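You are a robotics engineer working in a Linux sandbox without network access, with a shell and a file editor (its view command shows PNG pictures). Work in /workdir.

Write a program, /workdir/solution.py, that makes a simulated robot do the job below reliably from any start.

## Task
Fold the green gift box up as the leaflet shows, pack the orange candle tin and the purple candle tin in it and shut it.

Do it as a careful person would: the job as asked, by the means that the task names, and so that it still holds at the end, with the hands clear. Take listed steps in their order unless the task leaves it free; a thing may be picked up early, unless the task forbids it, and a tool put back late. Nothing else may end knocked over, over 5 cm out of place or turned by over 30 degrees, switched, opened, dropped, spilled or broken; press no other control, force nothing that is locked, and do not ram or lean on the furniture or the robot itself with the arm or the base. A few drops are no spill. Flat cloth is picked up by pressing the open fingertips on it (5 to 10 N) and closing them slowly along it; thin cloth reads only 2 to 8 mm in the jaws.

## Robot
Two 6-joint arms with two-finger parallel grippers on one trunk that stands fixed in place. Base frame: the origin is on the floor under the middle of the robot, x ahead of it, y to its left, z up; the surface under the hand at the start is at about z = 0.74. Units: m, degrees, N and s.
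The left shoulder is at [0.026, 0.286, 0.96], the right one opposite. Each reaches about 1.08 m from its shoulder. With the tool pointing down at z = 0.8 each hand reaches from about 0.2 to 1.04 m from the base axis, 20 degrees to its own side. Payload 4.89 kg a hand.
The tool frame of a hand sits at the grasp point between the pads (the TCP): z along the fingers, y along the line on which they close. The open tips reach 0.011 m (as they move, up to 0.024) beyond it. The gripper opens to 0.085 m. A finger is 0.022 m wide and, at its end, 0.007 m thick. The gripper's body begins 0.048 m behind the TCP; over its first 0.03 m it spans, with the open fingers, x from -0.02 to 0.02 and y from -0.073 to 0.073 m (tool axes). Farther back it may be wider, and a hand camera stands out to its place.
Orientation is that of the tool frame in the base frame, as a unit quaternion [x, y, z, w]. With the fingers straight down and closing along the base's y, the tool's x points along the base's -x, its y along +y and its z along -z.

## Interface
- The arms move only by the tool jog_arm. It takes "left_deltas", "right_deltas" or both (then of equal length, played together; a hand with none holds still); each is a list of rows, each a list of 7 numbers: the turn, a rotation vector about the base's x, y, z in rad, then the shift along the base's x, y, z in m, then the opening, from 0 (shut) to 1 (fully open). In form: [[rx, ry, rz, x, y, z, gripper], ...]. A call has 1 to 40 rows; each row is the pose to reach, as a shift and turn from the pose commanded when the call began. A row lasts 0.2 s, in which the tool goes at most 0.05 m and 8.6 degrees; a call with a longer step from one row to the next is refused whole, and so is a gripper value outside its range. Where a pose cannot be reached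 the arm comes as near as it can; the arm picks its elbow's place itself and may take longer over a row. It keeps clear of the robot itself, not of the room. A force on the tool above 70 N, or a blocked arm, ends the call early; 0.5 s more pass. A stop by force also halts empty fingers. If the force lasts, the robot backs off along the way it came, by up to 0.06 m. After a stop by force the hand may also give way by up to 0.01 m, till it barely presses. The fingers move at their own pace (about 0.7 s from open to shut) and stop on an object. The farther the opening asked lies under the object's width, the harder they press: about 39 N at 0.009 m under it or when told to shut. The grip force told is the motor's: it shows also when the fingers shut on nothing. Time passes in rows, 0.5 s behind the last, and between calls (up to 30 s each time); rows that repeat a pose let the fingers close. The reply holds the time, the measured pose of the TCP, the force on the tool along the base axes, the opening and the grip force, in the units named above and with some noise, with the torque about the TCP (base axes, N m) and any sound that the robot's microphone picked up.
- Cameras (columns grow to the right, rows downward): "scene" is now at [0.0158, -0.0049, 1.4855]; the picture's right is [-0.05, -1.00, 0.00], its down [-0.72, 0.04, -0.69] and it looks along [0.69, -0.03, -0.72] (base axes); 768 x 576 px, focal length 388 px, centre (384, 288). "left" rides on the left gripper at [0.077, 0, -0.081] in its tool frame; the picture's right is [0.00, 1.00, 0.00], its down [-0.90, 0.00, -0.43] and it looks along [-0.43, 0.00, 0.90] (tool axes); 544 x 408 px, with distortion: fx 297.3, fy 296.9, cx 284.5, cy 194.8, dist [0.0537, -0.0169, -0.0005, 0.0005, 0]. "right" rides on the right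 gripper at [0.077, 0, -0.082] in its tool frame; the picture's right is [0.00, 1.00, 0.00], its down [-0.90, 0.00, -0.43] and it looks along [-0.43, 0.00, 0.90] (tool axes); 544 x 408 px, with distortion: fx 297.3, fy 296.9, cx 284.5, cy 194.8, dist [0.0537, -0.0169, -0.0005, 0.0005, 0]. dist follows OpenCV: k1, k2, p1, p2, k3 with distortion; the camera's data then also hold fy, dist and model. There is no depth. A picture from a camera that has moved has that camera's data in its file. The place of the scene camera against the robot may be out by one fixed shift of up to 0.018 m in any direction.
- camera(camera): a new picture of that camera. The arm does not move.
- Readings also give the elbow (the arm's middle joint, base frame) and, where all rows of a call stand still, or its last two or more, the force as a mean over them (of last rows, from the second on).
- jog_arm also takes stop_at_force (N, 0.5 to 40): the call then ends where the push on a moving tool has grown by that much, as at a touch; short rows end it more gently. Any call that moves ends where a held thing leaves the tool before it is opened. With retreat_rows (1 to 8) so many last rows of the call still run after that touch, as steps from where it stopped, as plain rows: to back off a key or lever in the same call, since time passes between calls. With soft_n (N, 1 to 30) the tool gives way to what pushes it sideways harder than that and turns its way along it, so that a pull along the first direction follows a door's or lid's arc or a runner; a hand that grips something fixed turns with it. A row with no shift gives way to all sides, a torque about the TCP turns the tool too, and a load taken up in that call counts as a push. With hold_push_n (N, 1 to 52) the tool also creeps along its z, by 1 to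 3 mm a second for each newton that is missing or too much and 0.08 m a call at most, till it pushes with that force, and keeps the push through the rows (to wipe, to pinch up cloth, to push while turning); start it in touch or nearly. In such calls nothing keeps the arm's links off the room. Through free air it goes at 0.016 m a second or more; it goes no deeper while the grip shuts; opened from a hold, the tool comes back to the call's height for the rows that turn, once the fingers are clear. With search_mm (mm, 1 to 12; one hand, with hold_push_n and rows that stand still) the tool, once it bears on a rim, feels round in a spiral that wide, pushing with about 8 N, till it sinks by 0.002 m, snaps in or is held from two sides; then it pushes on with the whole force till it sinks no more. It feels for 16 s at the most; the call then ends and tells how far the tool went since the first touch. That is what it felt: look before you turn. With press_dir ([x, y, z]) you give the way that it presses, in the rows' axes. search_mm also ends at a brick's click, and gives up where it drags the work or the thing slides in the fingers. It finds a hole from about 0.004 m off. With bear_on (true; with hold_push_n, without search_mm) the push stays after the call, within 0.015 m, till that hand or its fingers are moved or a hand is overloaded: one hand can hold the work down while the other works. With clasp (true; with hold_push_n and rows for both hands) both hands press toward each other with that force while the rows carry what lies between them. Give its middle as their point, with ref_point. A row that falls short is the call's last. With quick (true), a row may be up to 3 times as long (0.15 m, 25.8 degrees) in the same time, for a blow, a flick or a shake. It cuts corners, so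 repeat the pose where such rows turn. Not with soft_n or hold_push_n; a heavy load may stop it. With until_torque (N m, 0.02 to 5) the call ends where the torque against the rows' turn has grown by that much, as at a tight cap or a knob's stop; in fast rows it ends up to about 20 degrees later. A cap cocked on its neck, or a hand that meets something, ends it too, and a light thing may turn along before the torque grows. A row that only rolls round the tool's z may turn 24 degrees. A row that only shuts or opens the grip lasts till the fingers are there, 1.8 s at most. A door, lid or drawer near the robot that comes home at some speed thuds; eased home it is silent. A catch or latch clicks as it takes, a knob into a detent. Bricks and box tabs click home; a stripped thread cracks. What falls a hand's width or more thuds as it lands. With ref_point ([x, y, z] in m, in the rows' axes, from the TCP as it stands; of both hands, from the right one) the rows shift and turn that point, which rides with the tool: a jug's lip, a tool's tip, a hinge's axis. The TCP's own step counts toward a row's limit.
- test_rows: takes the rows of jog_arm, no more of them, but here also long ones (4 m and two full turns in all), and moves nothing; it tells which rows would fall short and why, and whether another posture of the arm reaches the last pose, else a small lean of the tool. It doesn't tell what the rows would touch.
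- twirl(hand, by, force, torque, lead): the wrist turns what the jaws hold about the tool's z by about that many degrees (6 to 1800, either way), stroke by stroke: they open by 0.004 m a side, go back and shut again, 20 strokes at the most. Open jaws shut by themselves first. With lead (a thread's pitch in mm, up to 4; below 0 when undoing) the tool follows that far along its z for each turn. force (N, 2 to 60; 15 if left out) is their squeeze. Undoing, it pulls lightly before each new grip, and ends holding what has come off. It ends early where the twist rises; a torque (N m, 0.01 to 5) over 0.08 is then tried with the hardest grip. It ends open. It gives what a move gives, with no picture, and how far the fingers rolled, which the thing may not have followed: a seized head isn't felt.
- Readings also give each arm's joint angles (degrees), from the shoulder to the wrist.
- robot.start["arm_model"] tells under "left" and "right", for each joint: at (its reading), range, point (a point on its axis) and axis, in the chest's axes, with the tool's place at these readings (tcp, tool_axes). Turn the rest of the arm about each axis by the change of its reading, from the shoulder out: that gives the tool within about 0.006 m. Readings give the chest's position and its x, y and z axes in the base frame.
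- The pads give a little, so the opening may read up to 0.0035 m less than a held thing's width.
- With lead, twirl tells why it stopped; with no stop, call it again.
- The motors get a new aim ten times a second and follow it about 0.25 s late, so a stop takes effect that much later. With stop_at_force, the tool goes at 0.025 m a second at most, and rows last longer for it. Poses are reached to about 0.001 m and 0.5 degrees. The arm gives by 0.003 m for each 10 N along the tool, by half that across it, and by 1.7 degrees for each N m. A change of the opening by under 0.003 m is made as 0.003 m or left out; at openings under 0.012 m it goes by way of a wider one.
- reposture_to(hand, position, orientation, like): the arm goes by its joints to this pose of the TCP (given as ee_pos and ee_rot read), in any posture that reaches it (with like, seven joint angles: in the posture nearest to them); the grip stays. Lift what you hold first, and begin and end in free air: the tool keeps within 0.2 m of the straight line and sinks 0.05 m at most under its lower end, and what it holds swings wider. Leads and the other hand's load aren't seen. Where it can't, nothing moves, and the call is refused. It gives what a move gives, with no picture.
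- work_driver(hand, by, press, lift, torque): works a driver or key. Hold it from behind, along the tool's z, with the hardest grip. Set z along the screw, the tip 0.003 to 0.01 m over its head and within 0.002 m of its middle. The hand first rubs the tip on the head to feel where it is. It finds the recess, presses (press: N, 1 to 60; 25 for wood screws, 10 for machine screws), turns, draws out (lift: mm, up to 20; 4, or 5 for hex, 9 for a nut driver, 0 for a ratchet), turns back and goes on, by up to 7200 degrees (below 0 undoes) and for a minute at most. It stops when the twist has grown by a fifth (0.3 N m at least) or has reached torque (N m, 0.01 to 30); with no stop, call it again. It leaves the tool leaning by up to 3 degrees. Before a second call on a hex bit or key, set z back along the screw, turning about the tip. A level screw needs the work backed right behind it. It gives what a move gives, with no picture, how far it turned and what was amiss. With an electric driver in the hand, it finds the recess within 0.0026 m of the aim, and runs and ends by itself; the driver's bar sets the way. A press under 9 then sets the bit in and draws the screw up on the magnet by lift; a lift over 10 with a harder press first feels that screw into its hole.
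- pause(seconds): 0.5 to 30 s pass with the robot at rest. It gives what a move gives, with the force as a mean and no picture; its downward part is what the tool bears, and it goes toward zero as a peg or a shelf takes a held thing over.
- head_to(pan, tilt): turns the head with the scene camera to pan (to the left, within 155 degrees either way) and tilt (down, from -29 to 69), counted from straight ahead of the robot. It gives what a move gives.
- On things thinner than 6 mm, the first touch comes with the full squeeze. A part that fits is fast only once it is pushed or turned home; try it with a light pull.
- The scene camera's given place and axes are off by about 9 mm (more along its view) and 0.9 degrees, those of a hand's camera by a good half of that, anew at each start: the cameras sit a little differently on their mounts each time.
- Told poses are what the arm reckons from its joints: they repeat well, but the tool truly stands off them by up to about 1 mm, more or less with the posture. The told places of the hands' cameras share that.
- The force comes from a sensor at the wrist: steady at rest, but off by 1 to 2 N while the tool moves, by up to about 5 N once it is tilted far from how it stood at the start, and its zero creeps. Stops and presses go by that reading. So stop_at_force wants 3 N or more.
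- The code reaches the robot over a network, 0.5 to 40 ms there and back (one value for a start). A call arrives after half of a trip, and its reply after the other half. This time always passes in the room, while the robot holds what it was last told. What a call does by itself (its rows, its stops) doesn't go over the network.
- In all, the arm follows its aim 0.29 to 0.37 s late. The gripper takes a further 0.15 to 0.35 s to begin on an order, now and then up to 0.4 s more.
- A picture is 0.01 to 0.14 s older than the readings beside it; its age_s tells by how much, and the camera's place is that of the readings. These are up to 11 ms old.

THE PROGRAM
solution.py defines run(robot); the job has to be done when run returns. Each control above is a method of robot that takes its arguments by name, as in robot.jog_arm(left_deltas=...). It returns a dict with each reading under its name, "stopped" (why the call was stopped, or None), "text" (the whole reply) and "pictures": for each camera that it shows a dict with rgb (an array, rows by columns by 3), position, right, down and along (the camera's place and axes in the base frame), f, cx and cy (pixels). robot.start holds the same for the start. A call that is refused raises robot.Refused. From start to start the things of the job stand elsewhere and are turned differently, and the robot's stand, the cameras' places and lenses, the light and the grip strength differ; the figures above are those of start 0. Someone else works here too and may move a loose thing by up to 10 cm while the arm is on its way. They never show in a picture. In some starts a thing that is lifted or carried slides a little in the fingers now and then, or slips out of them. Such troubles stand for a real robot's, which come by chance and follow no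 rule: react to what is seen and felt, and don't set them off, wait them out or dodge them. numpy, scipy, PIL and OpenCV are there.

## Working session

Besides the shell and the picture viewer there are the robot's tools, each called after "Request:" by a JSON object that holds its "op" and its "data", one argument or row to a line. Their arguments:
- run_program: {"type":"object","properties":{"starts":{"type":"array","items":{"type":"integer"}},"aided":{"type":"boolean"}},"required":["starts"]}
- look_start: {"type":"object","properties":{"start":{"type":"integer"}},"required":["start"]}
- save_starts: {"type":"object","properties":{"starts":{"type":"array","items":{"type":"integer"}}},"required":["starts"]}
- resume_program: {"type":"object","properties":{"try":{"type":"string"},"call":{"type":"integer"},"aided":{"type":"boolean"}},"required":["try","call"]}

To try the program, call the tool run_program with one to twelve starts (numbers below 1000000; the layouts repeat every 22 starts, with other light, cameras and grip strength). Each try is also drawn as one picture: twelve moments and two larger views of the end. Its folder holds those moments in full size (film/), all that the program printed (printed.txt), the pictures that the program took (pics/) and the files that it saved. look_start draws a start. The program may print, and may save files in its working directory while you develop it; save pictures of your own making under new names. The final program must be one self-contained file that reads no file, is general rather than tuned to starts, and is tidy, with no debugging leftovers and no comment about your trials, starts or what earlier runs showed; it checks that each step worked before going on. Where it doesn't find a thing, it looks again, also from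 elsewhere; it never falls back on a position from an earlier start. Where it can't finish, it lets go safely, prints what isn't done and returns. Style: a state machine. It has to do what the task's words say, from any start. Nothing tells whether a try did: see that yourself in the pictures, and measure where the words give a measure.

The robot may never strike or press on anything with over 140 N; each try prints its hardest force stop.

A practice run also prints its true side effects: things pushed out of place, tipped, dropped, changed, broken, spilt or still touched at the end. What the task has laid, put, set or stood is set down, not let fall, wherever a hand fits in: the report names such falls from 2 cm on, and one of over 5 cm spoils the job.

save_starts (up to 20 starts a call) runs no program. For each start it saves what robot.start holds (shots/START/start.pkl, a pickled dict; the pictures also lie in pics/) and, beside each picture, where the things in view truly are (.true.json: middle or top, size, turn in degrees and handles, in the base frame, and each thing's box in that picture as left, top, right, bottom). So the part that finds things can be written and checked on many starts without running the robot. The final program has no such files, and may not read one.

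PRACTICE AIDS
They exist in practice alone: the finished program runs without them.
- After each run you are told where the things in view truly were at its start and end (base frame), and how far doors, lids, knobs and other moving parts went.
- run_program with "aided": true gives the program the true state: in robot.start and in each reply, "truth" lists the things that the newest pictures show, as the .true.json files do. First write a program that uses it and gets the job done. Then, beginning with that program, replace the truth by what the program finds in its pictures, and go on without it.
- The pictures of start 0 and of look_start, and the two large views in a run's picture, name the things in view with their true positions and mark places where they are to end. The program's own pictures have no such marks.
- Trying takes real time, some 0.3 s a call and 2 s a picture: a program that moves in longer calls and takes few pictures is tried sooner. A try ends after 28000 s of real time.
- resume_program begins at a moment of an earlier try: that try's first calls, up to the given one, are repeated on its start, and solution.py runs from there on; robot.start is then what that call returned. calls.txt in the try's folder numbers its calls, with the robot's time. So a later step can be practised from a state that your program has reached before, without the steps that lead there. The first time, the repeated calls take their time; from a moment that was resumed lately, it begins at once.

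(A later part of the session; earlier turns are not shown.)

View /workdir/runs/061_start9/film.png

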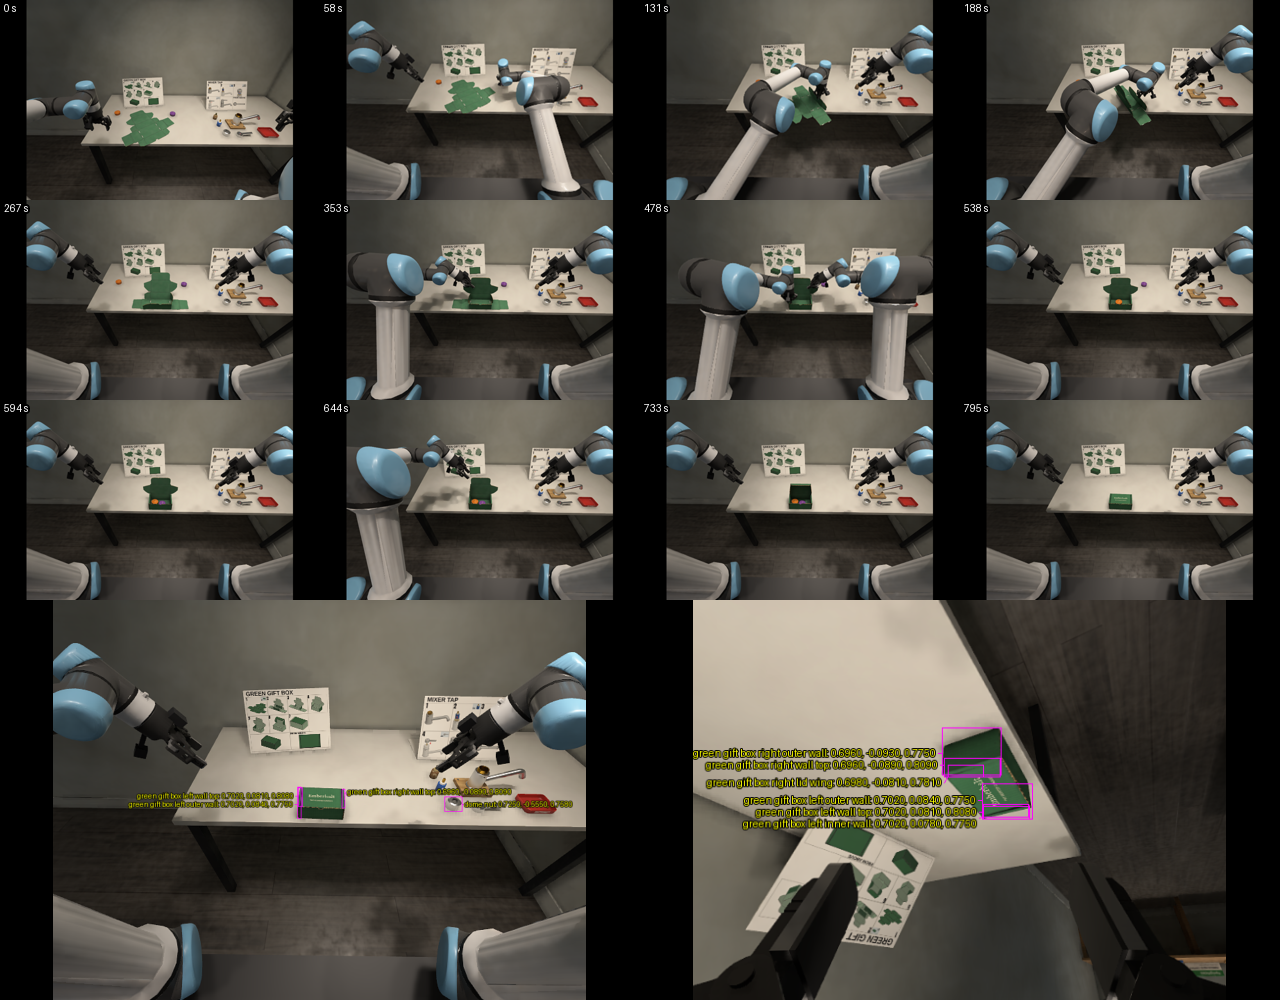

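```bash
cd /workdir; ls; wc -l src/*.py dev/*.py; cat mk.sh; cat src/a_geom.py src/b_robot.py
```

```text
dev
mk.sh
pics
runs
shots
solution.py
src
start0
   273 src/a_geom.py
   117 src/b_robot.py
   386 src/c_see.py
   136 src/d_plan.py
   307 src/e_job.py
   506 src/f_main.py
     4 dev/blob.py
    18 dev/common.py
    54 dev/dbg.py
    19 dev/e1.py
    12 dev/e10.py
    48 dev/e11.py
    22 dev/e12.py
    20 dev/e13.py
     9 dev/e14.py
    20 dev/e15.py
    37 dev/e16.py
    18 dev/e17.py
    42 dev/e18.py
    16 dev/e19.py
    18 dev/e2.py
    13 dev/e20.py
     7 dev/e21.py
    24 dev/e22.py
    22 dev/e23.py
    11 dev/e24.py
     5 dev/e25.py
    10 dev/e26.py
    11 dev/e27.py
     7 dev/e28.py
     7 dev/e29.py
    15 dev/e3.py
    24 dev/e30.py
    24 dev/e31.py
    25 dev/e4.py
    21 dev/e5.py
    18 dev/e6.py
    31 dev/e7.py
    21 dev/e8.py
    14 dev/e9.py
    62 dev/fake.py
    20 dev/g1.py
    20 dev/g2.py
    15 dev/g3.py
    12 dev/g4.py
    24 dev/h1.py
    27 dev/h2.py
    18 dev/h3.py
    13 dev/h4.py
    20 dev/h5.py
    15 dev/h6.py
    18 dev/k1.py
     8 dev/k2.py
    11 dev/k3.py
    39 dev/kin.py
    17 dev/l1.py
     9 dev/l2.py
    18 dev/l3.py
    56 dev/lib0.py
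    34 dev/looks.py
     6 dev/mkresume.py
    10 dev/mont.py
    19 dev/p1.py
    16 dev/p2.py
    13 dev/p3.py
     2 dev/r_res.py
     2 dev/r_truth.py
    21 dev/t1.py
     4 dev/t2.py
    33 dev/t3.py
     5 dev/t4.py
    10 dev/t5.py
    16 dev/t6.py
    18 dev/t7.py
    19 dev/t8.py
    60 dev/truthjob.py
    45 dev/x1.py
    22 dev/x2.py
    16 dev/x3.py
  3185 total
#!/bin/sh
cd /workdir; cat src/a_geom.py src/b_robot.py src/c_see.py src/d_plan.py src/e_job.py src/f_main.py dev/dbg.py dev/truthjob.py "$@" > solution.py; python3 -c "import ast;ast.parse(open('/workdir/solution.py').read())"
"""Fold the green gift box, pack the two candle tins in it and shut it.

Lengths are in mm and angles in degrees, except at the robot's interface.
The box frame has u to the right, v toward the lid and z up; its origin is the
middle of the base, in the mid-plane of the card.
"""
import re
from collections import Counter
from enum import Enum
from functools import cached_property, lru_cache
from itertools import product

import cv2
import numpy as np
from scipy.spatial.distance import cdist
from scipy.spatial.transform import Rotation

# ------------------------------------------------------------------ geometry

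X, Y, Z = np.eye(3)


def vec(*a):
    return np.array(a, float)


def unit(v):
    v = np.asarray(v, float)
    return v / np.linalg.norm(v)


def sin(a):
    return np.sin(np.radians(a))


def cos(a):
    return np.cos(np.radians(a))


def azimuth(v):
    return np.degrees(np.arctan2(v[1], v[0]))


def yaw_of(pose):
    return azimuth(pose[:3, 0])


def wrap(a):
    return (a + 180) % 360 - 180


def cross(a, b):
    return np.array([a[1] * b[2] - a[2] * b[1], a[2] * b[0] - a[0] * b[2], a[0] * b[1] - a[1] * b[0]])


def shift(p):
    T = np.eye(4)
    T[:3, 3] = p
    return T


def turn(axis, angle, about=(0, 0, 0)):
    """Rotation about the line along a unit axis through a point."""
    x, y, z = axis
    K = np.array([[0, -z, y], [z, 0, -x], [-y, x, 0]])
    T = np.eye(4)
    T[:3, :3] += sin(angle) * K + (1 - cos(angle)) * K @ K
    T[:3, 3] = about - T[:3, :3] @ about
    return T


def frame(p, z, x):
    """Pose at p with its z axis along z and its x axis as near as can be to x."""
    z = unit(z)
    x = unit(x - z * np.dot(x, z))
    T = shift(p)
    T[:3, :3] = np.column_stack([x, cross(z, x), z])
    return T


def inv(T):
    U = np.eye(4)
    U[:3, :3] = T[:3, :3].T
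    U[:3, 3] = -U[:3, :3] @ T[:3, 3]
    return U


def apply(T, points):
    return np.asarray(points, float) @ T[:3, :3].T + T[:3, 3]


def rotvec(A, B):
    """Rotation vector (rad, base axes) that takes pose A's axes to pose B's."""
    return Rotation.from_matrix(B[:3, :3] @ A[:3, :3].T).as_rotvec()


def blend(A, B, t):
    T = shift(A[:3, 3] + t * (B[:3, 3] - A[:3, 3]))
    T[:3, :3] = Rotation.from_rotvec(t * rotvec(A, B)).as_matrix() @ A[:3, :3]
    return T


# ------------------------------------------------------------------ the box

CARD = 2.9
HALF = CARD / 2


class Panel:
    """A convex piece of the blank, hinged to its parent. `out` points from the hinge into it."""

    def __init__(self, parent, hinge, out, outline):
        self.parent, self.hinge, self.out = parent, vec(*hinge, 0), vec(*out, 0)
        self.axis = cross(self.out, Z)
        pts = np.array(outline, float)
        if np.sum(pts[:, 0] * np.roll(pts[:, 1], -1) - pts[:, 1] * np.roll(pts[:, 0], -1)) < 0:
            pts = pts[::-1]
        self.outline = pts
        self.corners = np.column_stack([pts, np.zeros(len(pts))])
        self.low, self.high = self.corners.min(0) - HALF, self.corners.max(0) + HALF


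def blank_panels():
    def both(half):
        return half + [(-u, v) for u, v in half[::-1]]

    panels = {
        'base': Panel(None, (0, 0), (1, 0), both([(88.3, -54), (88.3, 54)])),
        'front': Panel('base', (0, -54), (0, -1), both([(85, -120.5), (85, -54)])),
        'back': Panel('base', (0, 54), (0, 1), both([(85, 54), (85, 121.2)])),
        'lid': Panel('back', (0, 121.2), (0, 1), both([(76.5, 121.2), (76.5, 225.5)])),
        'tuck': Panel('lid', (0, 225.5), (0, 1),
                      both([(71, 225.5), (71, 262), (69, 272), (63.5, 280), (56, 284.3), (47, 285.5)])),
    }
    ear = [(85, 57), (130, 57), (133.5, 61), (133.5, 103), (109, 116.3), (85, 118)]
    wing = [(76.5, 123), (88, 126), (100, 132), (110, 140), (121, 151.5), (133.5, 168.5), (133.5, 198), (76.5, 218)]
    for s, side in ((1, 'R'), (-1, 'L')):
        def add(name, parent, u, outline):
            panels[name + side] = Panel(parent, (s * u, 0), (s, 0), [(s * a, b) for a, b in outline])
        add('frontear', 'front', 85, [(u, -v) for u, v in ear])
        add('backear', 'back', 85, ear)
        add('wing', 'lid', 76.5, wing)
        add('outer', 'base', 88.3, [(88.3, -55), (155.3, -55), (155.3, 55), (88.3, 55)])
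        add('top', 'outer' + side, 155.3, [(155.3, -51), (162.1, -51), (162.1, 51), (155.3, 51)])
        add('inner', 'top' + side, 162.1, [(162.1, -51), (225.5, -47.7), (225.5, 47.7), (162.1, 51)])
    return panels


PANELS = blank_panels()
SIDE = {1: 'R', -1: 'L'}


class Box:
    """Where the box stands (pose of its frame) and how far each of its creases is folded."""

    def __init__(self, pose, angles=None):
        self.pose = pose
        self.angles = {name: 0.0 for name in PANELS}
        self.angles.update(angles or {})

    def changed(self, pose=None, **angles):
        return Box(self.pose if pose is None else pose, {**self.angles, **angles})

    @cached_property
    def frames(self):
        """For each panel, the map from its place in the flat blank to the robot's base frame."""
        out = {}
        for name, p in PANELS.items():
            out[name] = self.pose if p.parent is None else out[p.parent] @ turn(p.axis, self.angles[name], p.hinge)
        return out

    def clearance(self, balls, skip=(), far=40.0):
        """Gap between balls and the card, or `far` if it is wider."""
        for name, T in self.frames.items():
            if name not in skip:
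                panel = PANELS[name]
                q = (balls[:, :3] - T[:3, 3]) @ T[:3, :3]
                near = (np.maximum(panel.low - q, q - panel.high).max(1) - balls[:, 3]) < far
                if near.any():
                    far = min(far, (panel_distance(panel, q[near]) - balls[near, 3]).min())
        return far


def panel_distance(panel, q):
    a = panel.outline
    e = np.roll(a, -1, 0) - a
    d = q[:, None, :2] - a
    t = np.clip((d * e).sum(2) / (e * e).sum(1), 0, 1)
    flat = np.linalg.norm(d - t[..., None] * e, axis=2).min(1)
    flat[(e[:, 0] * d[..., 1] - e[:, 1] * d[..., 0] >= 0).all(1)] = 0
    return np.hypot(flat, np.maximum(np.abs(q[:, 2]) - HALF, 0))


# ------------------------------------------------------------------ hands and arms

OPEN = 85.0
SHOULDER = vec(60, -420, 960)
JOINT_LOW, JOINT_HIGH = vec(-170, -95, 2, -66, -170, -175), vec(170, 112, 158, 273, 170, 175)


def reach(width):
    """How far the fingertips stand beyond the TCP at an opening."""
    return np.sqrt(57.5 ** 2 - (width / 2 - 5.7) ** 2) - 33.5


@lru_cache(None)
def hand_balls(width):
    """The gripper and its camera as balls (x, y, z, radius) in the tool frame."""
    d, h = reach(width), width / 2
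    knuckle = vec(52 + 0.13 * width, -64 - 0.1 * width)
    finger = [(x, h + 3.5, d - z, 3.5) for x in (-7.5, 0, 7.5) for z in (3.5, 12, 22, 32)]
    finger += [(x, h + 8, d - z, r) for x in (-4, 4) for z, r in ((10, 4), (20, 5), (31, 6.5))]
    finger += [(x, h + y, d - z, 7) for x in (-7, 7) for y, z in ((7, 44), (16, 47.5), (25, 51))]
    for t in (0, 0.33, 0.66):
        finger += [(x, (h + 7) * (1 - t) + 13.2 * t, (d - 44) * (1 - t) - 77.5 * t, 7) for x in (-13, 13)]
    for t in (0.33, 0.66, 1):
        finger += [(x, *(vec(h + 25, d - 51) * (1 - t) + knuckle * t), 9) for x in (-5, 5)]
    finger += [(0, *(knuckle * 0.5 + vec(30.6, -84) * 0.5), 13)]
    balls = finger + [(x, -y, z, r) for x, y, z, r in finger]
    balls += [(x, y, -60, 11) for x in (-9, 9) for y in (-10, 10)]
    balls += [(0, y, -85, 24) for y in (-20, 0, 20)] + [(0, 0, -112, 38), (0, 0, -140, 39)]
    balls += [(-42, y, z, 16) for y in (-10, 10) for z in (-98, -113)]
    balls += [(50, 0, -120, 14)] + [(80, y, -98, 21) for y in (-10, 10)]
    return np.array(balls, float)


MIRROR = np.diag([1.0, -1, 1, 1])


def arm_posture(hand, T):
    """Joint angles, arm balls, and the room left to the end of the reach or the robot's body (wrist not flipped)."""
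    if hand == 'left':
        T = MIRROR @ T @ MIRROR
    x, z = T[:3, 0], T[:3, 2]
    wrist = T[:3, 3] - 242 * z
    w = wrist - SHOULDER
    q1 = azimuth(w) - np.degrees(np.arcsin(min(1, 134 / np.hypot(w[0], w[1]))))
    e, n = vec(cos(q1), sin(q1), 0), vec(-sin(q1), cos(q1), 0)
    link = unit(cross(z, n))
    bend = wrist - 100 * link
    r, h = (bend - SHOULDER) @ e, bend[2] - SHOULDER[2]
    span = np.hypot(r, h)
    q3 = np.degrees(np.arccos(np.clip((span ** 2 - 425 ** 2 - 392 ** 2) / (2 * 425 * 392), -1, 1)))
    q2 = azimuth((h, r)) - azimuth((425 + 392 * cos(q3), 392 * sin(q3)))
    q4 = q2 + q3 + azimuth((link @ e, link[2]))
    q5 = np.degrees(np.arccos(np.clip(z @ n, -1, 1)))
    q6 = azimuth((-x @ link, -x @ cross(z, link)))
    elbow = SHOULDER + 425 * (e * sin(q2) + Z * cos(q2))
    chain = [(elbow + 138 * n, elbow + 7 * n, 62, 3), (elbow + 7 * n, bend - 127 * n, 46, 9),
             (bend - 160 * n, bend + 20 * n, 44, 6), (bend - 20 * link, wrist, 44, 4),
             (wrist - 20 * z, wrist + 70 * z, 42, 4)]
    balls = np.vstack([np.column_stack([np.linspace(a, b, k), np.full(k, rad)]) for a, b, rad, k in chain])
    if hand == 'left':
        balls[:, 1] *= -1
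    to_trunk = np.maximum(balls[12:, 0] - balls[12:, 3] - 155, balls[12:, 2] - 1020).min()
    to_head = np.hypot(*balls[0, :2]) - 165
    return vec(q1, q2, q3, q4, q5, q6), balls, min(812 - span, to_trunk, to_head)


def posture_margin(q, spare):
    """Roughly the degrees or mm left before a joint's end, the end of the room or the wrist's singularity."""
    return min((q - JOINT_LOW).min(), (JOINT_HIGH - q).min(), spare, q[4] - 18, 162 - q[4])


def body_balls(hand, T, width):
    balls = hand_balls(round(width)).copy()
    balls[:, :3] = apply(T, balls[:, :3])
    return np.vstack([balls, arm_posture(hand, T)[1]])


def gap(a, b):
    """Clearance between two sets of balls."""
    return (cdist(a[:, :3], b[:, :3]) - a[:, None, 3] - b[:, 3]).min()


# ------------------------------------------------------------------ the robot

HANDS = ('left', 'right')
OTHER = {'left': 'right', 'right': 'left'}
OUTWARD = {'left': 1, 'right': -1}


class Trouble(Exception):
    """A step did not come out as it should."""


def tool_path(start, waypoints, step=40, turn_step=8):
    """Rows (pose, opening) from a start row through waypoints, in steps no longer than given."""
    rows, (T0, w0) = [], start
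    for T1, w1 in waypoints:
        n = max(np.linalg.norm(T1[:3, 3] - T0[:3, 3]) / step, np.degrees(np.linalg.norm(rotvec(T0, T1))) / turn_step)
        n = max(1, int(np.ceil(n - 1e-6)))
        rows += [(blend(T0, T1, k / n), w0 + (w1 - w0) * k / n) for k in range(1, n + 1)]
        T0, w0 = T1, w1
    return rows


class Arms:
    """Moves the hands through absolute poses and keeps the latest readings."""

    def __init__(self, robot):
        self.robot, self.reply = robot, robot.start
        self.aim = {h: (self.pose(h), min(OPEN, self.width(h))) for h in HANDS}
        self.loads = {}
        self.clicks = 0

    def pose(self, hand):
        T = shift(1000 * np.array(self.reply[hand + '_ee_pos']))
        T[:3, :3] = Rotation.from_quat(self.reply[hand + '_ee_rot']).as_matrix()
        return T

    def width(self, hand):
        return 1000 * self.reply[hand + '_grip_width']

    def force(self, hand):
        return np.array(self.reply.get(hand + '_mean force') or self.reply[hand + '_wrist_force'], float)

    def sync(self, hand):
        self.aim[hand] = (self.pose(hand), self.aim[hand][1])

    def play(self, rows, **options):
        """Plays rows for one or both hands; returns True if a touch that was asked for ended them."""
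        total = max(len(r) for r in rows.values())
        rows = {h: r + r[-1:] * (total - len(r)) for h, r in rows.items()}
        done = alarms = 0
        while done < total:
            n = min(40, total - done)
            for h, r in rows.items():
                turned = [np.linalg.norm(rotvec(self.aim[h][0], T)) > 2.8 for T, _ in r[done:done + n]]
                n = turned.index(True) if any(turned) else n
            self.jog({h: r[done:done + n] for h, r in rows.items()}, options)
            stopped = self.reply['stopped']
            if stopped and 'left the tool' in stopped and alarms < 5:
                alarms += 1
                self.check_loads()
                done += int(re.search(r'row (\d+)', stopped).group(1)) - 1
                for h, r in rows.items():
                    self.aim[h] = (self.pose(h), r[done][1])
                    self.jog({h: tool_path(self.aim[h], [r[done]], 20, 6)}, {})
                    self.aim[h] = r[done]
                continue
            done += n
            self.check_loads()
            astray = False
            for h, r in rows.items():
                self.aim[h] = r[done - 1]
                short = (np.linalg.norm(self.pose(h)[:3, 3] - r[done - 1][0][:3, 3]) > 15
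                         or np.linalg.norm(rotvec(self.pose(h), r[done - 1][0])) > 0.12)
                if short or stopped or 'hold_push_n' in options:
                    self.sync(h)
                astray |= short
            if stopped and 'stop_at_force' in options and 'blocked' not in stopped:
                return True
            if stopped or (astray and not options):
                raise Trouble(stopped or 'a hand did not get where it was sent')
        return False

    def jog(self, rows, options):
        deltas = {h + '_deltas': [[*rotvec(self.aim[h][0], T).tolist(),
                                   *((T[:3, 3] - self.aim[h][0][:3, 3]) / 1000).tolist(),
                                   float(np.clip(w / OPEN, 0, 1))] for T, w in r] for h, r in rows.items()}
        self.take(self.robot.jog_arm(**deltas, **options))

    def take(self, reply):
        self.reply = reply
        self.clicks += sum(line.count('click') for line in reply['text'].splitlines() if line.startswith('heard'))

    def check_loads(self):
        for hand, least in self.loads.items():
            if self.width(hand) < least:
                for h in HANDS:
                    self.sync(h)
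                raise Trouble(f'the {hand} hand lost what it held')

    def move(self, hand, waypoints, step=40, turn_step=8, **options):
        return self.play({hand: tool_path(self.aim[hand], waypoints, step, turn_step)}, **options)

    def grip(self, hand, width):
        return self.play({hand: [(self.aim[hand][0], width)]})

    def pause(self, seconds):
        self.take(self.robot.pause(seconds=seconds))

    def turn_head(self, pan, tilt):
        self.take(self.robot.head_to(pan=pan, tilt=tilt))

    def picture(self, camera):
        reply = self.robot.camera(camera=camera)
        self.take({**self.reply, **reply})
        return reply['pictures'][camera]
```

```bash
cd /workdir; cat src/c_see.py
```

```text
# ------------------------------------------------------------------ pictures

TABLE = 740.0
CAMERAS = ('scene',) + HANDS
TIN_RADIUS, TIN_HEIGHT = 27.5, 22.0
TIN_HUES = {'orange': 24.0, 'purple': 282.0}


def sample(image, pixels):
    pixels = np.asarray(pixels, np.float32)
    return cv2.remap(image, pixels[..., 0], pixels[..., 1], cv2.INTER_LINEAR, borderMode=cv2.BORDER_REPLICATE)


def square(n):
    return np.ones((n, n), np.uint8)


def small_motion(d):
    """Pose from a shift and a rotation vector in degrees."""
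    T = shift(d[:3])
    T[:3, :3] = Rotation.from_rotvec(d[3:], degrees=True).as_matrix()
    return T


class View:
    """A picture, the place of its camera, and the parts of the robot that may hide things in it."""

    def __init__(self, camera, picture, blockers, mounts):
        self.camera, self.blockers, self.mounts = camera, blockers, mounts
        self.told = shift(1000 * np.array(picture['position']))
        self.told[:3, :3] = np.column_stack([picture[k] for k in ('right', 'down', 'along')])
        self.focal = vec(picture['f'], picture.get('fy', picture['f']))
        self.centre = vec(picture['cx'], picture['cy'])
        self.lens = np.array(picture.get('dist', np.zeros(5)), float)
        rgb = cv2.GaussianBlur(np.asarray(picture['rgb'], np.float32), (0, 0), 0.6)
        pale = rgb[(rgb.min(2) > 90) & (rgb.min(2) > 0.72 * rgb.max(2)) & (rgb.max(2) < 250)]
        white = np.median(pale, axis=0) if len(pale) > 2000 else np.ones(3, np.float32)
        self.rgb = rgb * (white.mean() / white)
        self.size = vec(rgb.shape[1], rgb.shape[0])

    @property
    def pose(self):
        return self.told @ small_motion(self.mounts[self.camera])

    @cached_property
    def green(self):
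        """Above 0 on the card and below 0 off it; 0 lies midway through a blurred edge."""
        r, g, b = cv2.split(self.rgb)
        excess = g - (r + b) / 2
        sure = (np.minimum(g - r, g - b) > 0.15 * (g + 15)).astype(np.uint8)
        level = cv2.dilate(excess * sure, square(5))
        soft = np.where(level > 0, np.clip(2 * excess / (level + 1e-3) - 1, -1, 1), -1).astype(np.float32)
        return np.maximum(soft, cv2.erode(sure, square(3)) * np.float32(2) - 1)

    @cached_property
    def evidence(self):
        """1 where the picture is green, -1 where it is not, and 0 where the robot or a tin is in the way."""
        image = np.where(self.green > 0, 1, -1).astype(np.int8)
        for colour in TIN_HUES:
            image[cv2.morphologyEx(tin_mask(self, colour), cv2.MORPH_CLOSE, square(9)) > 0] = 0
        local = apply(inv(self.pose), self.blockers[:, :3])
        for p, px, radius in zip(local, self.pixels(local), self.blockers[:, 3]):
            if p[2] > 0.5 * np.linalg.norm(p):
                size = 1.1 * radius * self.focal[0] * np.linalg.norm(p) / p[2] ** 2 + 2
                cv2.circle(image, np.round(px).astype(int).tolist(), int(size), 0, -1)
        return image

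    def pixels(self, local):
        x, y = np.moveaxis(np.clip(local[..., :2] / np.maximum(local[..., 2:], 5), -3, 3), -1, 0)
        k1, k2, p1, p2, k3 = self.lens
        r = np.minimum(x * x + y * y, 1.6)
        gain = 1 + r * (k1 + r * (k2 + r * k3))
        return self.centre + self.focal * np.stack([x * gain + 2 * p1 * x * y + p2 * (r + 2 * x * x),
                                                    y * gain + p1 * (r + 2 * y * y) + 2 * p2 * x * y], -1)

    def project(self, points):
        return self.pixels(apply(inv(self.pose), points))

    def on_plane(self, pixels, z):
        """Where the rays through pixels meet the level z."""
        K = np.array([[self.focal[0], 0, self.centre[0]], [0, self.focal[1], self.centre[1]], [0, 0, 1]])
        flat = cv2.undistortPoints(np.array(pixels, float).reshape(-1, 1, 2), K, self.lens)[:, 0]
        T = self.pose
        rays = np.column_stack([flat, np.ones(len(flat))]) @ T[:3, :3].T
        return T[:3, 3] + rays * ((z - T[2, 3]) / np.minimum(rays[:, 2], -0.05))[:, None]

    def shows(self, points):
        """Which points lie in the picture and are not behind the robot."""
        T = self.pose
        local = apply(inv(T), points)
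        px = self.pixels(local)
        seen = (local[:, 2] > 60) & (px > 4).all(1) & (px < self.size - 5).all(1)
        rays, centres = points[seen] - T[:3, 3], self.blockers[:, :3] - T[:3, 3]
        length = np.linalg.norm(rays, axis=1)[:, None]
        along = np.minimum(rays / length @ centres.T, length)
        off = (centres ** 2).sum(1) - 2 * along * (rays / length @ centres.T) + along ** 2
        seen[seen] = ~((along > 0) & (off < (self.blockers[:, 3] * 1.15 + 3) ** 2)).any(1)
        return seen

    def top_view(self, image, xs, ys, z=TABLE):
        """The picture as a map of the level z, with rows along xs and columns along ys."""
        grid = np.stack(np.broadcast_arrays(xs[:, None], ys, z), -1)
        return sample(image, self.project(grid))


def find_edge(view):
    """Frame on the table's near edge, with x pointing into the table."""
    xs, ys = np.arange(380, 820.0), np.arange(-450, 350.0, 5)
    top = view.top_view(view.rgb[..., 0], xs, ys)
    bright = cv2.erode((top > 0.74 * np.percentile(top, 90)).astype(np.uint8), np.ones((12, 1), np.uint8), anchor=(0, 0))
    first = xs[bright.argmax(0)]
    lines = [(x, slope) for slope in np.arange(-0.2, 0.2, 0.005) for x in np.arange(450, 750.0, 2)]
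    on_line = max((np.abs(first - x - slope * ys) < 3 for x, slope in lines), key=np.sum)
    if on_line.sum() < 30:
        return None
    slope, x = np.polyfit(ys[on_line], first[on_line], 1)
    return shift((x, 0, TABLE)) @ turn(Z, -np.degrees(np.arctan(slope)))


class TableMap:
    """How far each place on the table lies from anything but the table, the box and the tins."""

    CELL = 5
    XS, YS = np.arange(300, 1300.0, CELL), np.arange(-800, 800.0, CELL)

    def __init__(self, view, edge, box, tins):
        top = view.top_view(view.rgb, self.XS, self.YS)
        grid = np.stack(np.broadcast_arrays(self.XS[:, None], self.YS, TABLE), -1)
        free = (top.min(2) > 0.5 * np.percentile(top.min(2), 90)) & (top.min(2) > 0.75 * top.max(2))
        free |= apply(inv(edge), grid)[..., 0] < 15
        free |= view.top_view(cv2.dilate(silhouette(box, view), square(7)), self.XS, self.YS) > 0
        for tin in tins:
            behind = tin + 12 * unit(tin - view.pose[:2, 3])
            free |= np.linalg.norm(grid[..., :2] - behind, axis=2) < TIN_RADIUS + 25
        self.distances = self.CELL * cv2.distanceTransform(free.astype(np.uint8), cv2.DIST_L2, 5)

    def room(self, points):
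        points = np.atleast_2d(points)
        return sample(self.distances, (points[None, :, 1::-1] - (self.YS[0], self.XS[0])) / self.CELL)[0]


def tin_mask(view, colour):
    hue, saturation, value = cv2.split(cv2.cvtColor(view.rgb / np.float32(255), cv2.COLOR_RGB2HSV))
    least, spread = (0.56, 11) if colour == 'orange' else (0.3, 25)
    mask = (np.abs(wrap(hue - TIN_HUES[colour])) < spread) & (saturation > least) & (value > 0.1)
    return cv2.morphologyEx(cv2.morphologyEx(mask.astype(np.uint8), cv2.MORPH_CLOSE, square(3)), cv2.MORPH_OPEN, square(3))


def find_tin(view, colour, floor=TABLE):
    """Middle of a standing tin, from the far half of its top rim, and the share of that half which shows."""
    eye, best = view.pose[:3, 3], (None, 0.0)
    for outline in cv2.findContours(tin_mask(view, colour), cv2.RETR_EXTERNAL, cv2.CHAIN_APPROX_NONE)[0]:
        rim = view.on_plane(outline[:, 0], floor + TIN_HEIGHT)[:, :2]
        if not 0.4 < cv2.contourArea(rim.astype(np.float32)) / (np.pi * TIN_RADIUS ** 2) < 2.2:
            continue
        away = unit(rim.mean(0) - eye[:2])
        middle = rim.mean(0) + away * (((rim - rim.mean(0)) @ away).max() - TIN_RADIUS)
        pixel = np.linalg.norm(vec(*middle, floor) - eye) / view.focal[0]
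        for _ in range(10):
            radii = np.linalg.norm(rim - middle, axis=1)
            normals, miss = (rim - middle) / radii[:, None], radii + 1.4 * pixel - TIN_RADIUS
            pull = normals.T * (normals @ away > 0) / (1 + (miss / pixel) ** 2)
            middle = middle + np.linalg.solve(pull @ normals + 0.1 * np.eye(2), pull @ miss)
        on_rim = normals[(normals @ away > 0) & (np.abs(miss) < 0.8 + 1.2 * pixel)]
        share = len(set(wrap(azimuth(on_rim.T) - azimuth(away)) // 18)) / 10
        if share > best[1] and 450 < middle[0] < 1200 and -600 < middle[1] < 750:
            best = (middle, share)
    return best


# ------------------------------------------------------------------ fitting the box to pictures

HINGES = [name for name, p in PANELS.items() if p.parent]


def hangs_on(name, hinge):
    return name == hinge or PANELS[name].parent is not None and hangs_on(PANELS[name].parent, hinge)


@lru_cache(None)
def outline_points(name):
    """Points along a panel's outline and their outward normals, without the tabs and the thumb notch."""
    corners, points, normals = PANELS[name].corners, [], []
    for a, b in zip(corners, np.roll(corners, -1, 0)):
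        n = int(np.linalg.norm(b - a) / 6)
        for p in (a + (b - a) * (k + 0.5) / n for k in range(n)):
            if not (abs(p[0]) > 225 and 13 < abs(p[1]) < 43 or abs(p[0]) < 14 and p[1] < -120):
                points.append(p)
                normals.append(cross(unit(b - a), Z))
    return np.array(points), np.array(normals)


def first_hit(box, eye, points):
    """How far along the way from the eye to each point the ray first meets card (1 = at the point)."""
    nearest = np.full(len(points), np.inf)
    for name, T in box.frames.items():
        e, q = apply(inv(T), eye), apply(inv(T), points)
        a = PANELS[name].outline
        inward = (np.roll(a, -1, 0) - a)[:, ::-1] * (-1, 1)
        for face in (-HALF, HALF):
            t = (face - e[2]) / (q[:, 2] - e[2] + 1e-9)
            xy = e[:2] + t[:, None] * (q[:, :2] - e[:2])
            hit = (t > 0) & (xy @ inward.T >= (a * inward).sum(1)).all(1)
            nearest[hit] = np.minimum(nearest[hit], t[hit])
    return nearest


def contour(box, view):
    """Points where the picture should pass from a green face to something else: panel, place, outward normal."""
    eye, parts = view.pose[:3, 3], []
    for i, (name, T) in enumerate(box.frames.items()):
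        points, normals = outline_points(name)
        face = T[:3, 2] * np.sign((eye - T[:3, 3]) @ T[:3, 2])
        parts.append(np.column_stack([np.full(len(points), i), apply(T, points) + HALF * face,
                                      normals @ T[:3, :3].T, np.tile(face, (len(points), 1))]))
    data = np.vstack(parts)
    data = data[view.shows(data[:, 1:4])]
    panel, points, normals, faces = data[:, 0].astype(int), data[:, 1:4], data[:, 4:7], data[:, 7:]
    distance = np.linalg.norm(eye - points, axis=1)[:, None]
    back, pixel = (eye - points) / distance, distance / view.focal[0]
    across = np.cross(np.cross(faces, normals), back)
    across *= np.sign((across * normals).sum(1))[:, None] / (np.linalg.norm(across, axis=1)[:, None] + 1e-9)
    visible = (first_hit(box, eye, points - 1.5 * pixel * across) > 1 - 14 / distance[:, 0]) & ((faces * back).sum(1) > 0.15)
    alone = np.isinf(first_hit(box, eye, points + 2 * pixel * across)) & np.isinf(first_hit(box, eye, points + 5 * pixel * across))
    cut = ((CARD * (normals * back).sum(1) > 1.3 * pixel[:, 0])
           & (first_hit(box, eye, points + 3.5 * normals) > 1 + 3 / distance[:, 0]))
    keep = visible & (alone | cut)
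    return panel[keep], points[keep], (across * pixel)[keep]


def edge_offsets(view, points, across, span):
    """Pixels and image normals of contour points, and how far out the nearest end of the green lies."""
    px = view.project(points)
    normals = view.project(points + across) - px
    normals /= np.linalg.norm(normals, axis=1)[:, None]
    ts = np.arange(-span, span + 0.1, 0.5)
    profile = sample(view.green, px[:, None] + ts[:, None] * normals[:, None])
    a, b = profile[:, :-1], profile[:, 1:]
    crossings = np.where((a > 0) & (b <= 0), ts[:-1] + 0.5 * a / np.maximum(a - b, 1e-6), np.inf)
    return px, normals, crossings[np.arange(len(px)), np.abs(crossings).argmin(1)]


def fit_box(box, views, spread, pose_spread, mount_spread=None, spans=(16, 10, 6, 4, 3, 3)):
    """Refines a box, and perhaps the cameras' mounts, by its contours; the spreads weigh the first guess.

    Returns the box and the share of its contour that was found.
    """
    cameras = list(mount_spread or ())
    prior = np.concatenate([pose_spread, [spread[h] for h in HINGES]] + [mount_spread[c] for c in cameras])
    mounts, guess = views[0].mounts, box
    x = np.concatenate([np.zeros(6 + len(HINGES))] + [mounts[c] for c in cameras])
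    carries = np.array([[hangs_on(name, h) for h in HINGES] for name in PANELS])
    found = 0.0
    for span in spans:
        rows, misses = [np.zeros((0, len(x)))], [np.zeros(0)]
        for view in views:
            panel, points, across = contour(box, view)
            if len(points) < 3:
                continue
            px, normals, offsets = edge_offsets(view, points, across, span)
            pull = np.column_stack([((view.project(points + 0.1 * e) - px) * normals).sum(1) / 0.1 for e in np.eye(3)])
            J = np.zeros((len(points), len(x)))
            J[:, :3], J[:, 3:6] = pull, np.radians(np.cross(points - box.pose[:3, 3], pull))
            for k, h in enumerate(HINGES):
                T, p = box.frames[h], PANELS[h]
                J[:, 6 + k] = carries[panel, k] * np.radians(np.cross(points - apply(T, p.hinge), pull) @ T[:3, :3] @ p.axis)
            if view.camera in cameras:
                k, T = 6 + len(HINGES) + 6 * cameras.index(view.camera), view.pose
                J[:, k:k + 6] = -np.hstack([pull @ T[:3, :3], np.radians(np.cross(points - T[:3, 3], pull)) @ T[:3, :3]])
            rows.append(J)
            misses.append(offsets)
        J, miss = np.vstack(rows), np.concatenate(misses)
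        found = np.sum(np.abs(miss) < 1.5) / max(len(miss), 30)
        J, miss = J[np.isfinite(miss)], miss[np.isfinite(miss)]
        step = np.zeros(len(x))
        for scale in (span / 2, span / 3, span / 4):
            weights = 1 / (1 + ((miss - J @ step) / scale) ** 2) ** 2 / (scale + 0.75) ** 2
            normal = J.T @ (J * weights[:, None]) + np.diag(prior ** -2.0)
            step = np.linalg.solve(normal, J.T @ (weights * miss) - x / prior ** 2)
        x += step
        pose = small_motion(x[:6])
        pose[:3, :3], pose[:3, 3] = pose[:3, :3] @ guess.pose[:3, :3], pose[:3, 3] + guess.pose[:3, 3]
        box = Box(pose, {h: guess.angles[h] + x[6 + k] for k, h in enumerate(HINGES)})
        for k, c in enumerate(cameras):
            mounts[c] = x[6 + len(HINGES) + 6 * k:][:6].copy()
    return box, found


@lru_cache(None)
def face_points(name):
    """A grid of points on a panel, away from its outline."""
    p = PANELS[name]
    grid = np.array([(u, v) for u in np.arange(p.low[0] + 8, p.high[0], 12) for v in np.arange(p.low[1] + 8, p.high[1], 12)])
    inside = [cv2.pointPolygonTest(p.outline.astype(np.float32), tuple(q), True) > 3 for q in grid]
    return np.column_stack([grid[inside], np.zeros(sum(inside))])


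def silhouette(box, view):
    corners = [apply(T, PANELS[name].corners) for name, T in box.frames.items()]
    pixels = np.round(8 * view.project(np.vstack(corners))).astype(np.int32)
    mask = np.zeros(view.rgb.shape[:2], np.uint8)
    for polygon in np.split(pixels, np.cumsum([len(c) for c in corners[:-1]])):
        cv2.fillPoly(mask, [polygon], 1, shift=3)
    return mask


def card_points(box):
    return np.vstack([apply(T, face_points(name)) for name, T in box.frames.items()])


def find_blank(view):
    """First guess at the pose of the flat blank: the largest green patch on the table, at its best turn."""
    xs, ys, cell = np.arange(400, 1250.0, 4), np.arange(-700, 700.0, 4), 4
    green = (view.top_view(view.green, xs, ys) > 0).astype(np.uint8)
    count, labels, stats, middles = cv2.connectedComponentsWithStats(cv2.morphologyEx(green, cv2.MORPH_CLOSE, square(3)))
    points = card_points(Box(np.eye(4)))
    k = 1 + np.argmax(stats[1:, cv2.CC_STAT_AREA]) if count > 1 else 0
    if k == 0 or stats[k, cv2.CC_STAT_AREA] * cell ** 2 < 50000:
        return None
    middle, patch = vec(xs[0], ys[0], 0) + cell * vec(*middles[k][::-1], 0), (labels == k).astype(np.float32)
    poses = [shift(middle + (dx, dy, TABLE + HALF)) @ turn(Z, yaw) @ shift(-points.mean(0))
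             for yaw in range(0, 360, 4) for dx in (-12, 0, 12) for dy in (-12, 0, 12)]
    return Box(max(poses, key=lambda T: sample(patch, (apply(T, points)[None, :, 1::-1] - (ys[0], xs[0])) / cell).sum()))


def locate(guess, views, thorough):
    """The box as the pictures show it, starting from a guess. A thorough look also doubts every crease."""
    distances = [np.linalg.norm(view.pose[:3, 3] - guess.pose[:3, 3]) for view in views]

    def agreement(box):
        """Area of the box's silhouettes that is green in the pictures from afar, less the area that is not."""
        return sum(view.evidence[silhouette(box, view) > 0].sum() * (distance / view.focal[0]) ** 2
                   for view, distance in zip(views, distances) if distance > 420)

    def refined(box):
        flat = {h: 0.0 for h in HINGES if abs(box.angles[h]) < 3 and h != 'lid'}
        spread = {h: 1 if h in flat else 2 if h == 'lid' or abs(box.angles[h] - 90) < 2 else 6 for h in HINGES}
        box, found = fit_box(box.changed(**flat), views, spread, vec(10, 10, 0.3, 0.2, 0.2, 5))
        return box.changed(shift((*box.pose[:2, 3], TABLE + HALF)) @ turn(Z, yaw_of(box.pose))), found

    def moved(box):
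        for size, n in ((30, 4), (10, 2)):
            box = max((box.changed(shift((size * i, size * j, 0)) @ box.pose @ turn(Z, size * k / 3))
                       for i, j, k in product(range(-n, n + 1), repeat=3)), key=agreement)
        return box

    def refolded(box):
        for _ in range(6):
            best = max((box.changed(**{h: a}) for h in HINGES for a in range(0, 121, 10)), key=agreement)
            if agreement(best) < agreement(box) + 300:
                break
            box = best
        return box
    box, found = refined(guess)
    if found < 0.7:
        box, found = max((box, found), refined(moved(guess)), key=lambda fit: agreement(fit[0]))
    for _ in range(2 if thorough else 0):
        other = refolded(box)
        if other is box:
            break
        box, found = refined(other)
    if found < 0.5:
        raise Trouble('the box does not look as it should')
    return box


class Eyes:
    """Takes pictures, and keeps what has been learnt about how the cameras sit on their mounts."""

    def __init__(self, arms):
        self.arms = arms
        self.mounts = {camera: np.zeros(6) for camera in CAMERAS}

    def view(self, camera):
        picture = self.arms.picture(camera)
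        balls = np.vstack([body_balls(h, self.arms.pose(h), min(OPEN, self.arms.width(h))) for h in HANDS])
        apart = np.linalg.norm(balls[:, :3] - 1000 * np.array(picture['position']), axis=1) > 1.15 * balls[:, 3] + 25
        return View(camera, picture, balls[apart], self.mounts)

    def calibrate(self, box, views):
        """Fits the mounts of all cameras to views of the flat blank; returns it and the share of outline found."""
        spreads = {camera: np.repeat((15, 1.0) if camera == 'scene' else (5, 0.5), 3) for camera in CAMERAS}
        return fit_box(box, views, dict.fromkeys(HINGES, 0.1), vec(30, 30, 0.1, 0.03, 0.03, 10), spreads,
                       (24, 16, 10, 6, 4, 3, 3, 3))
```

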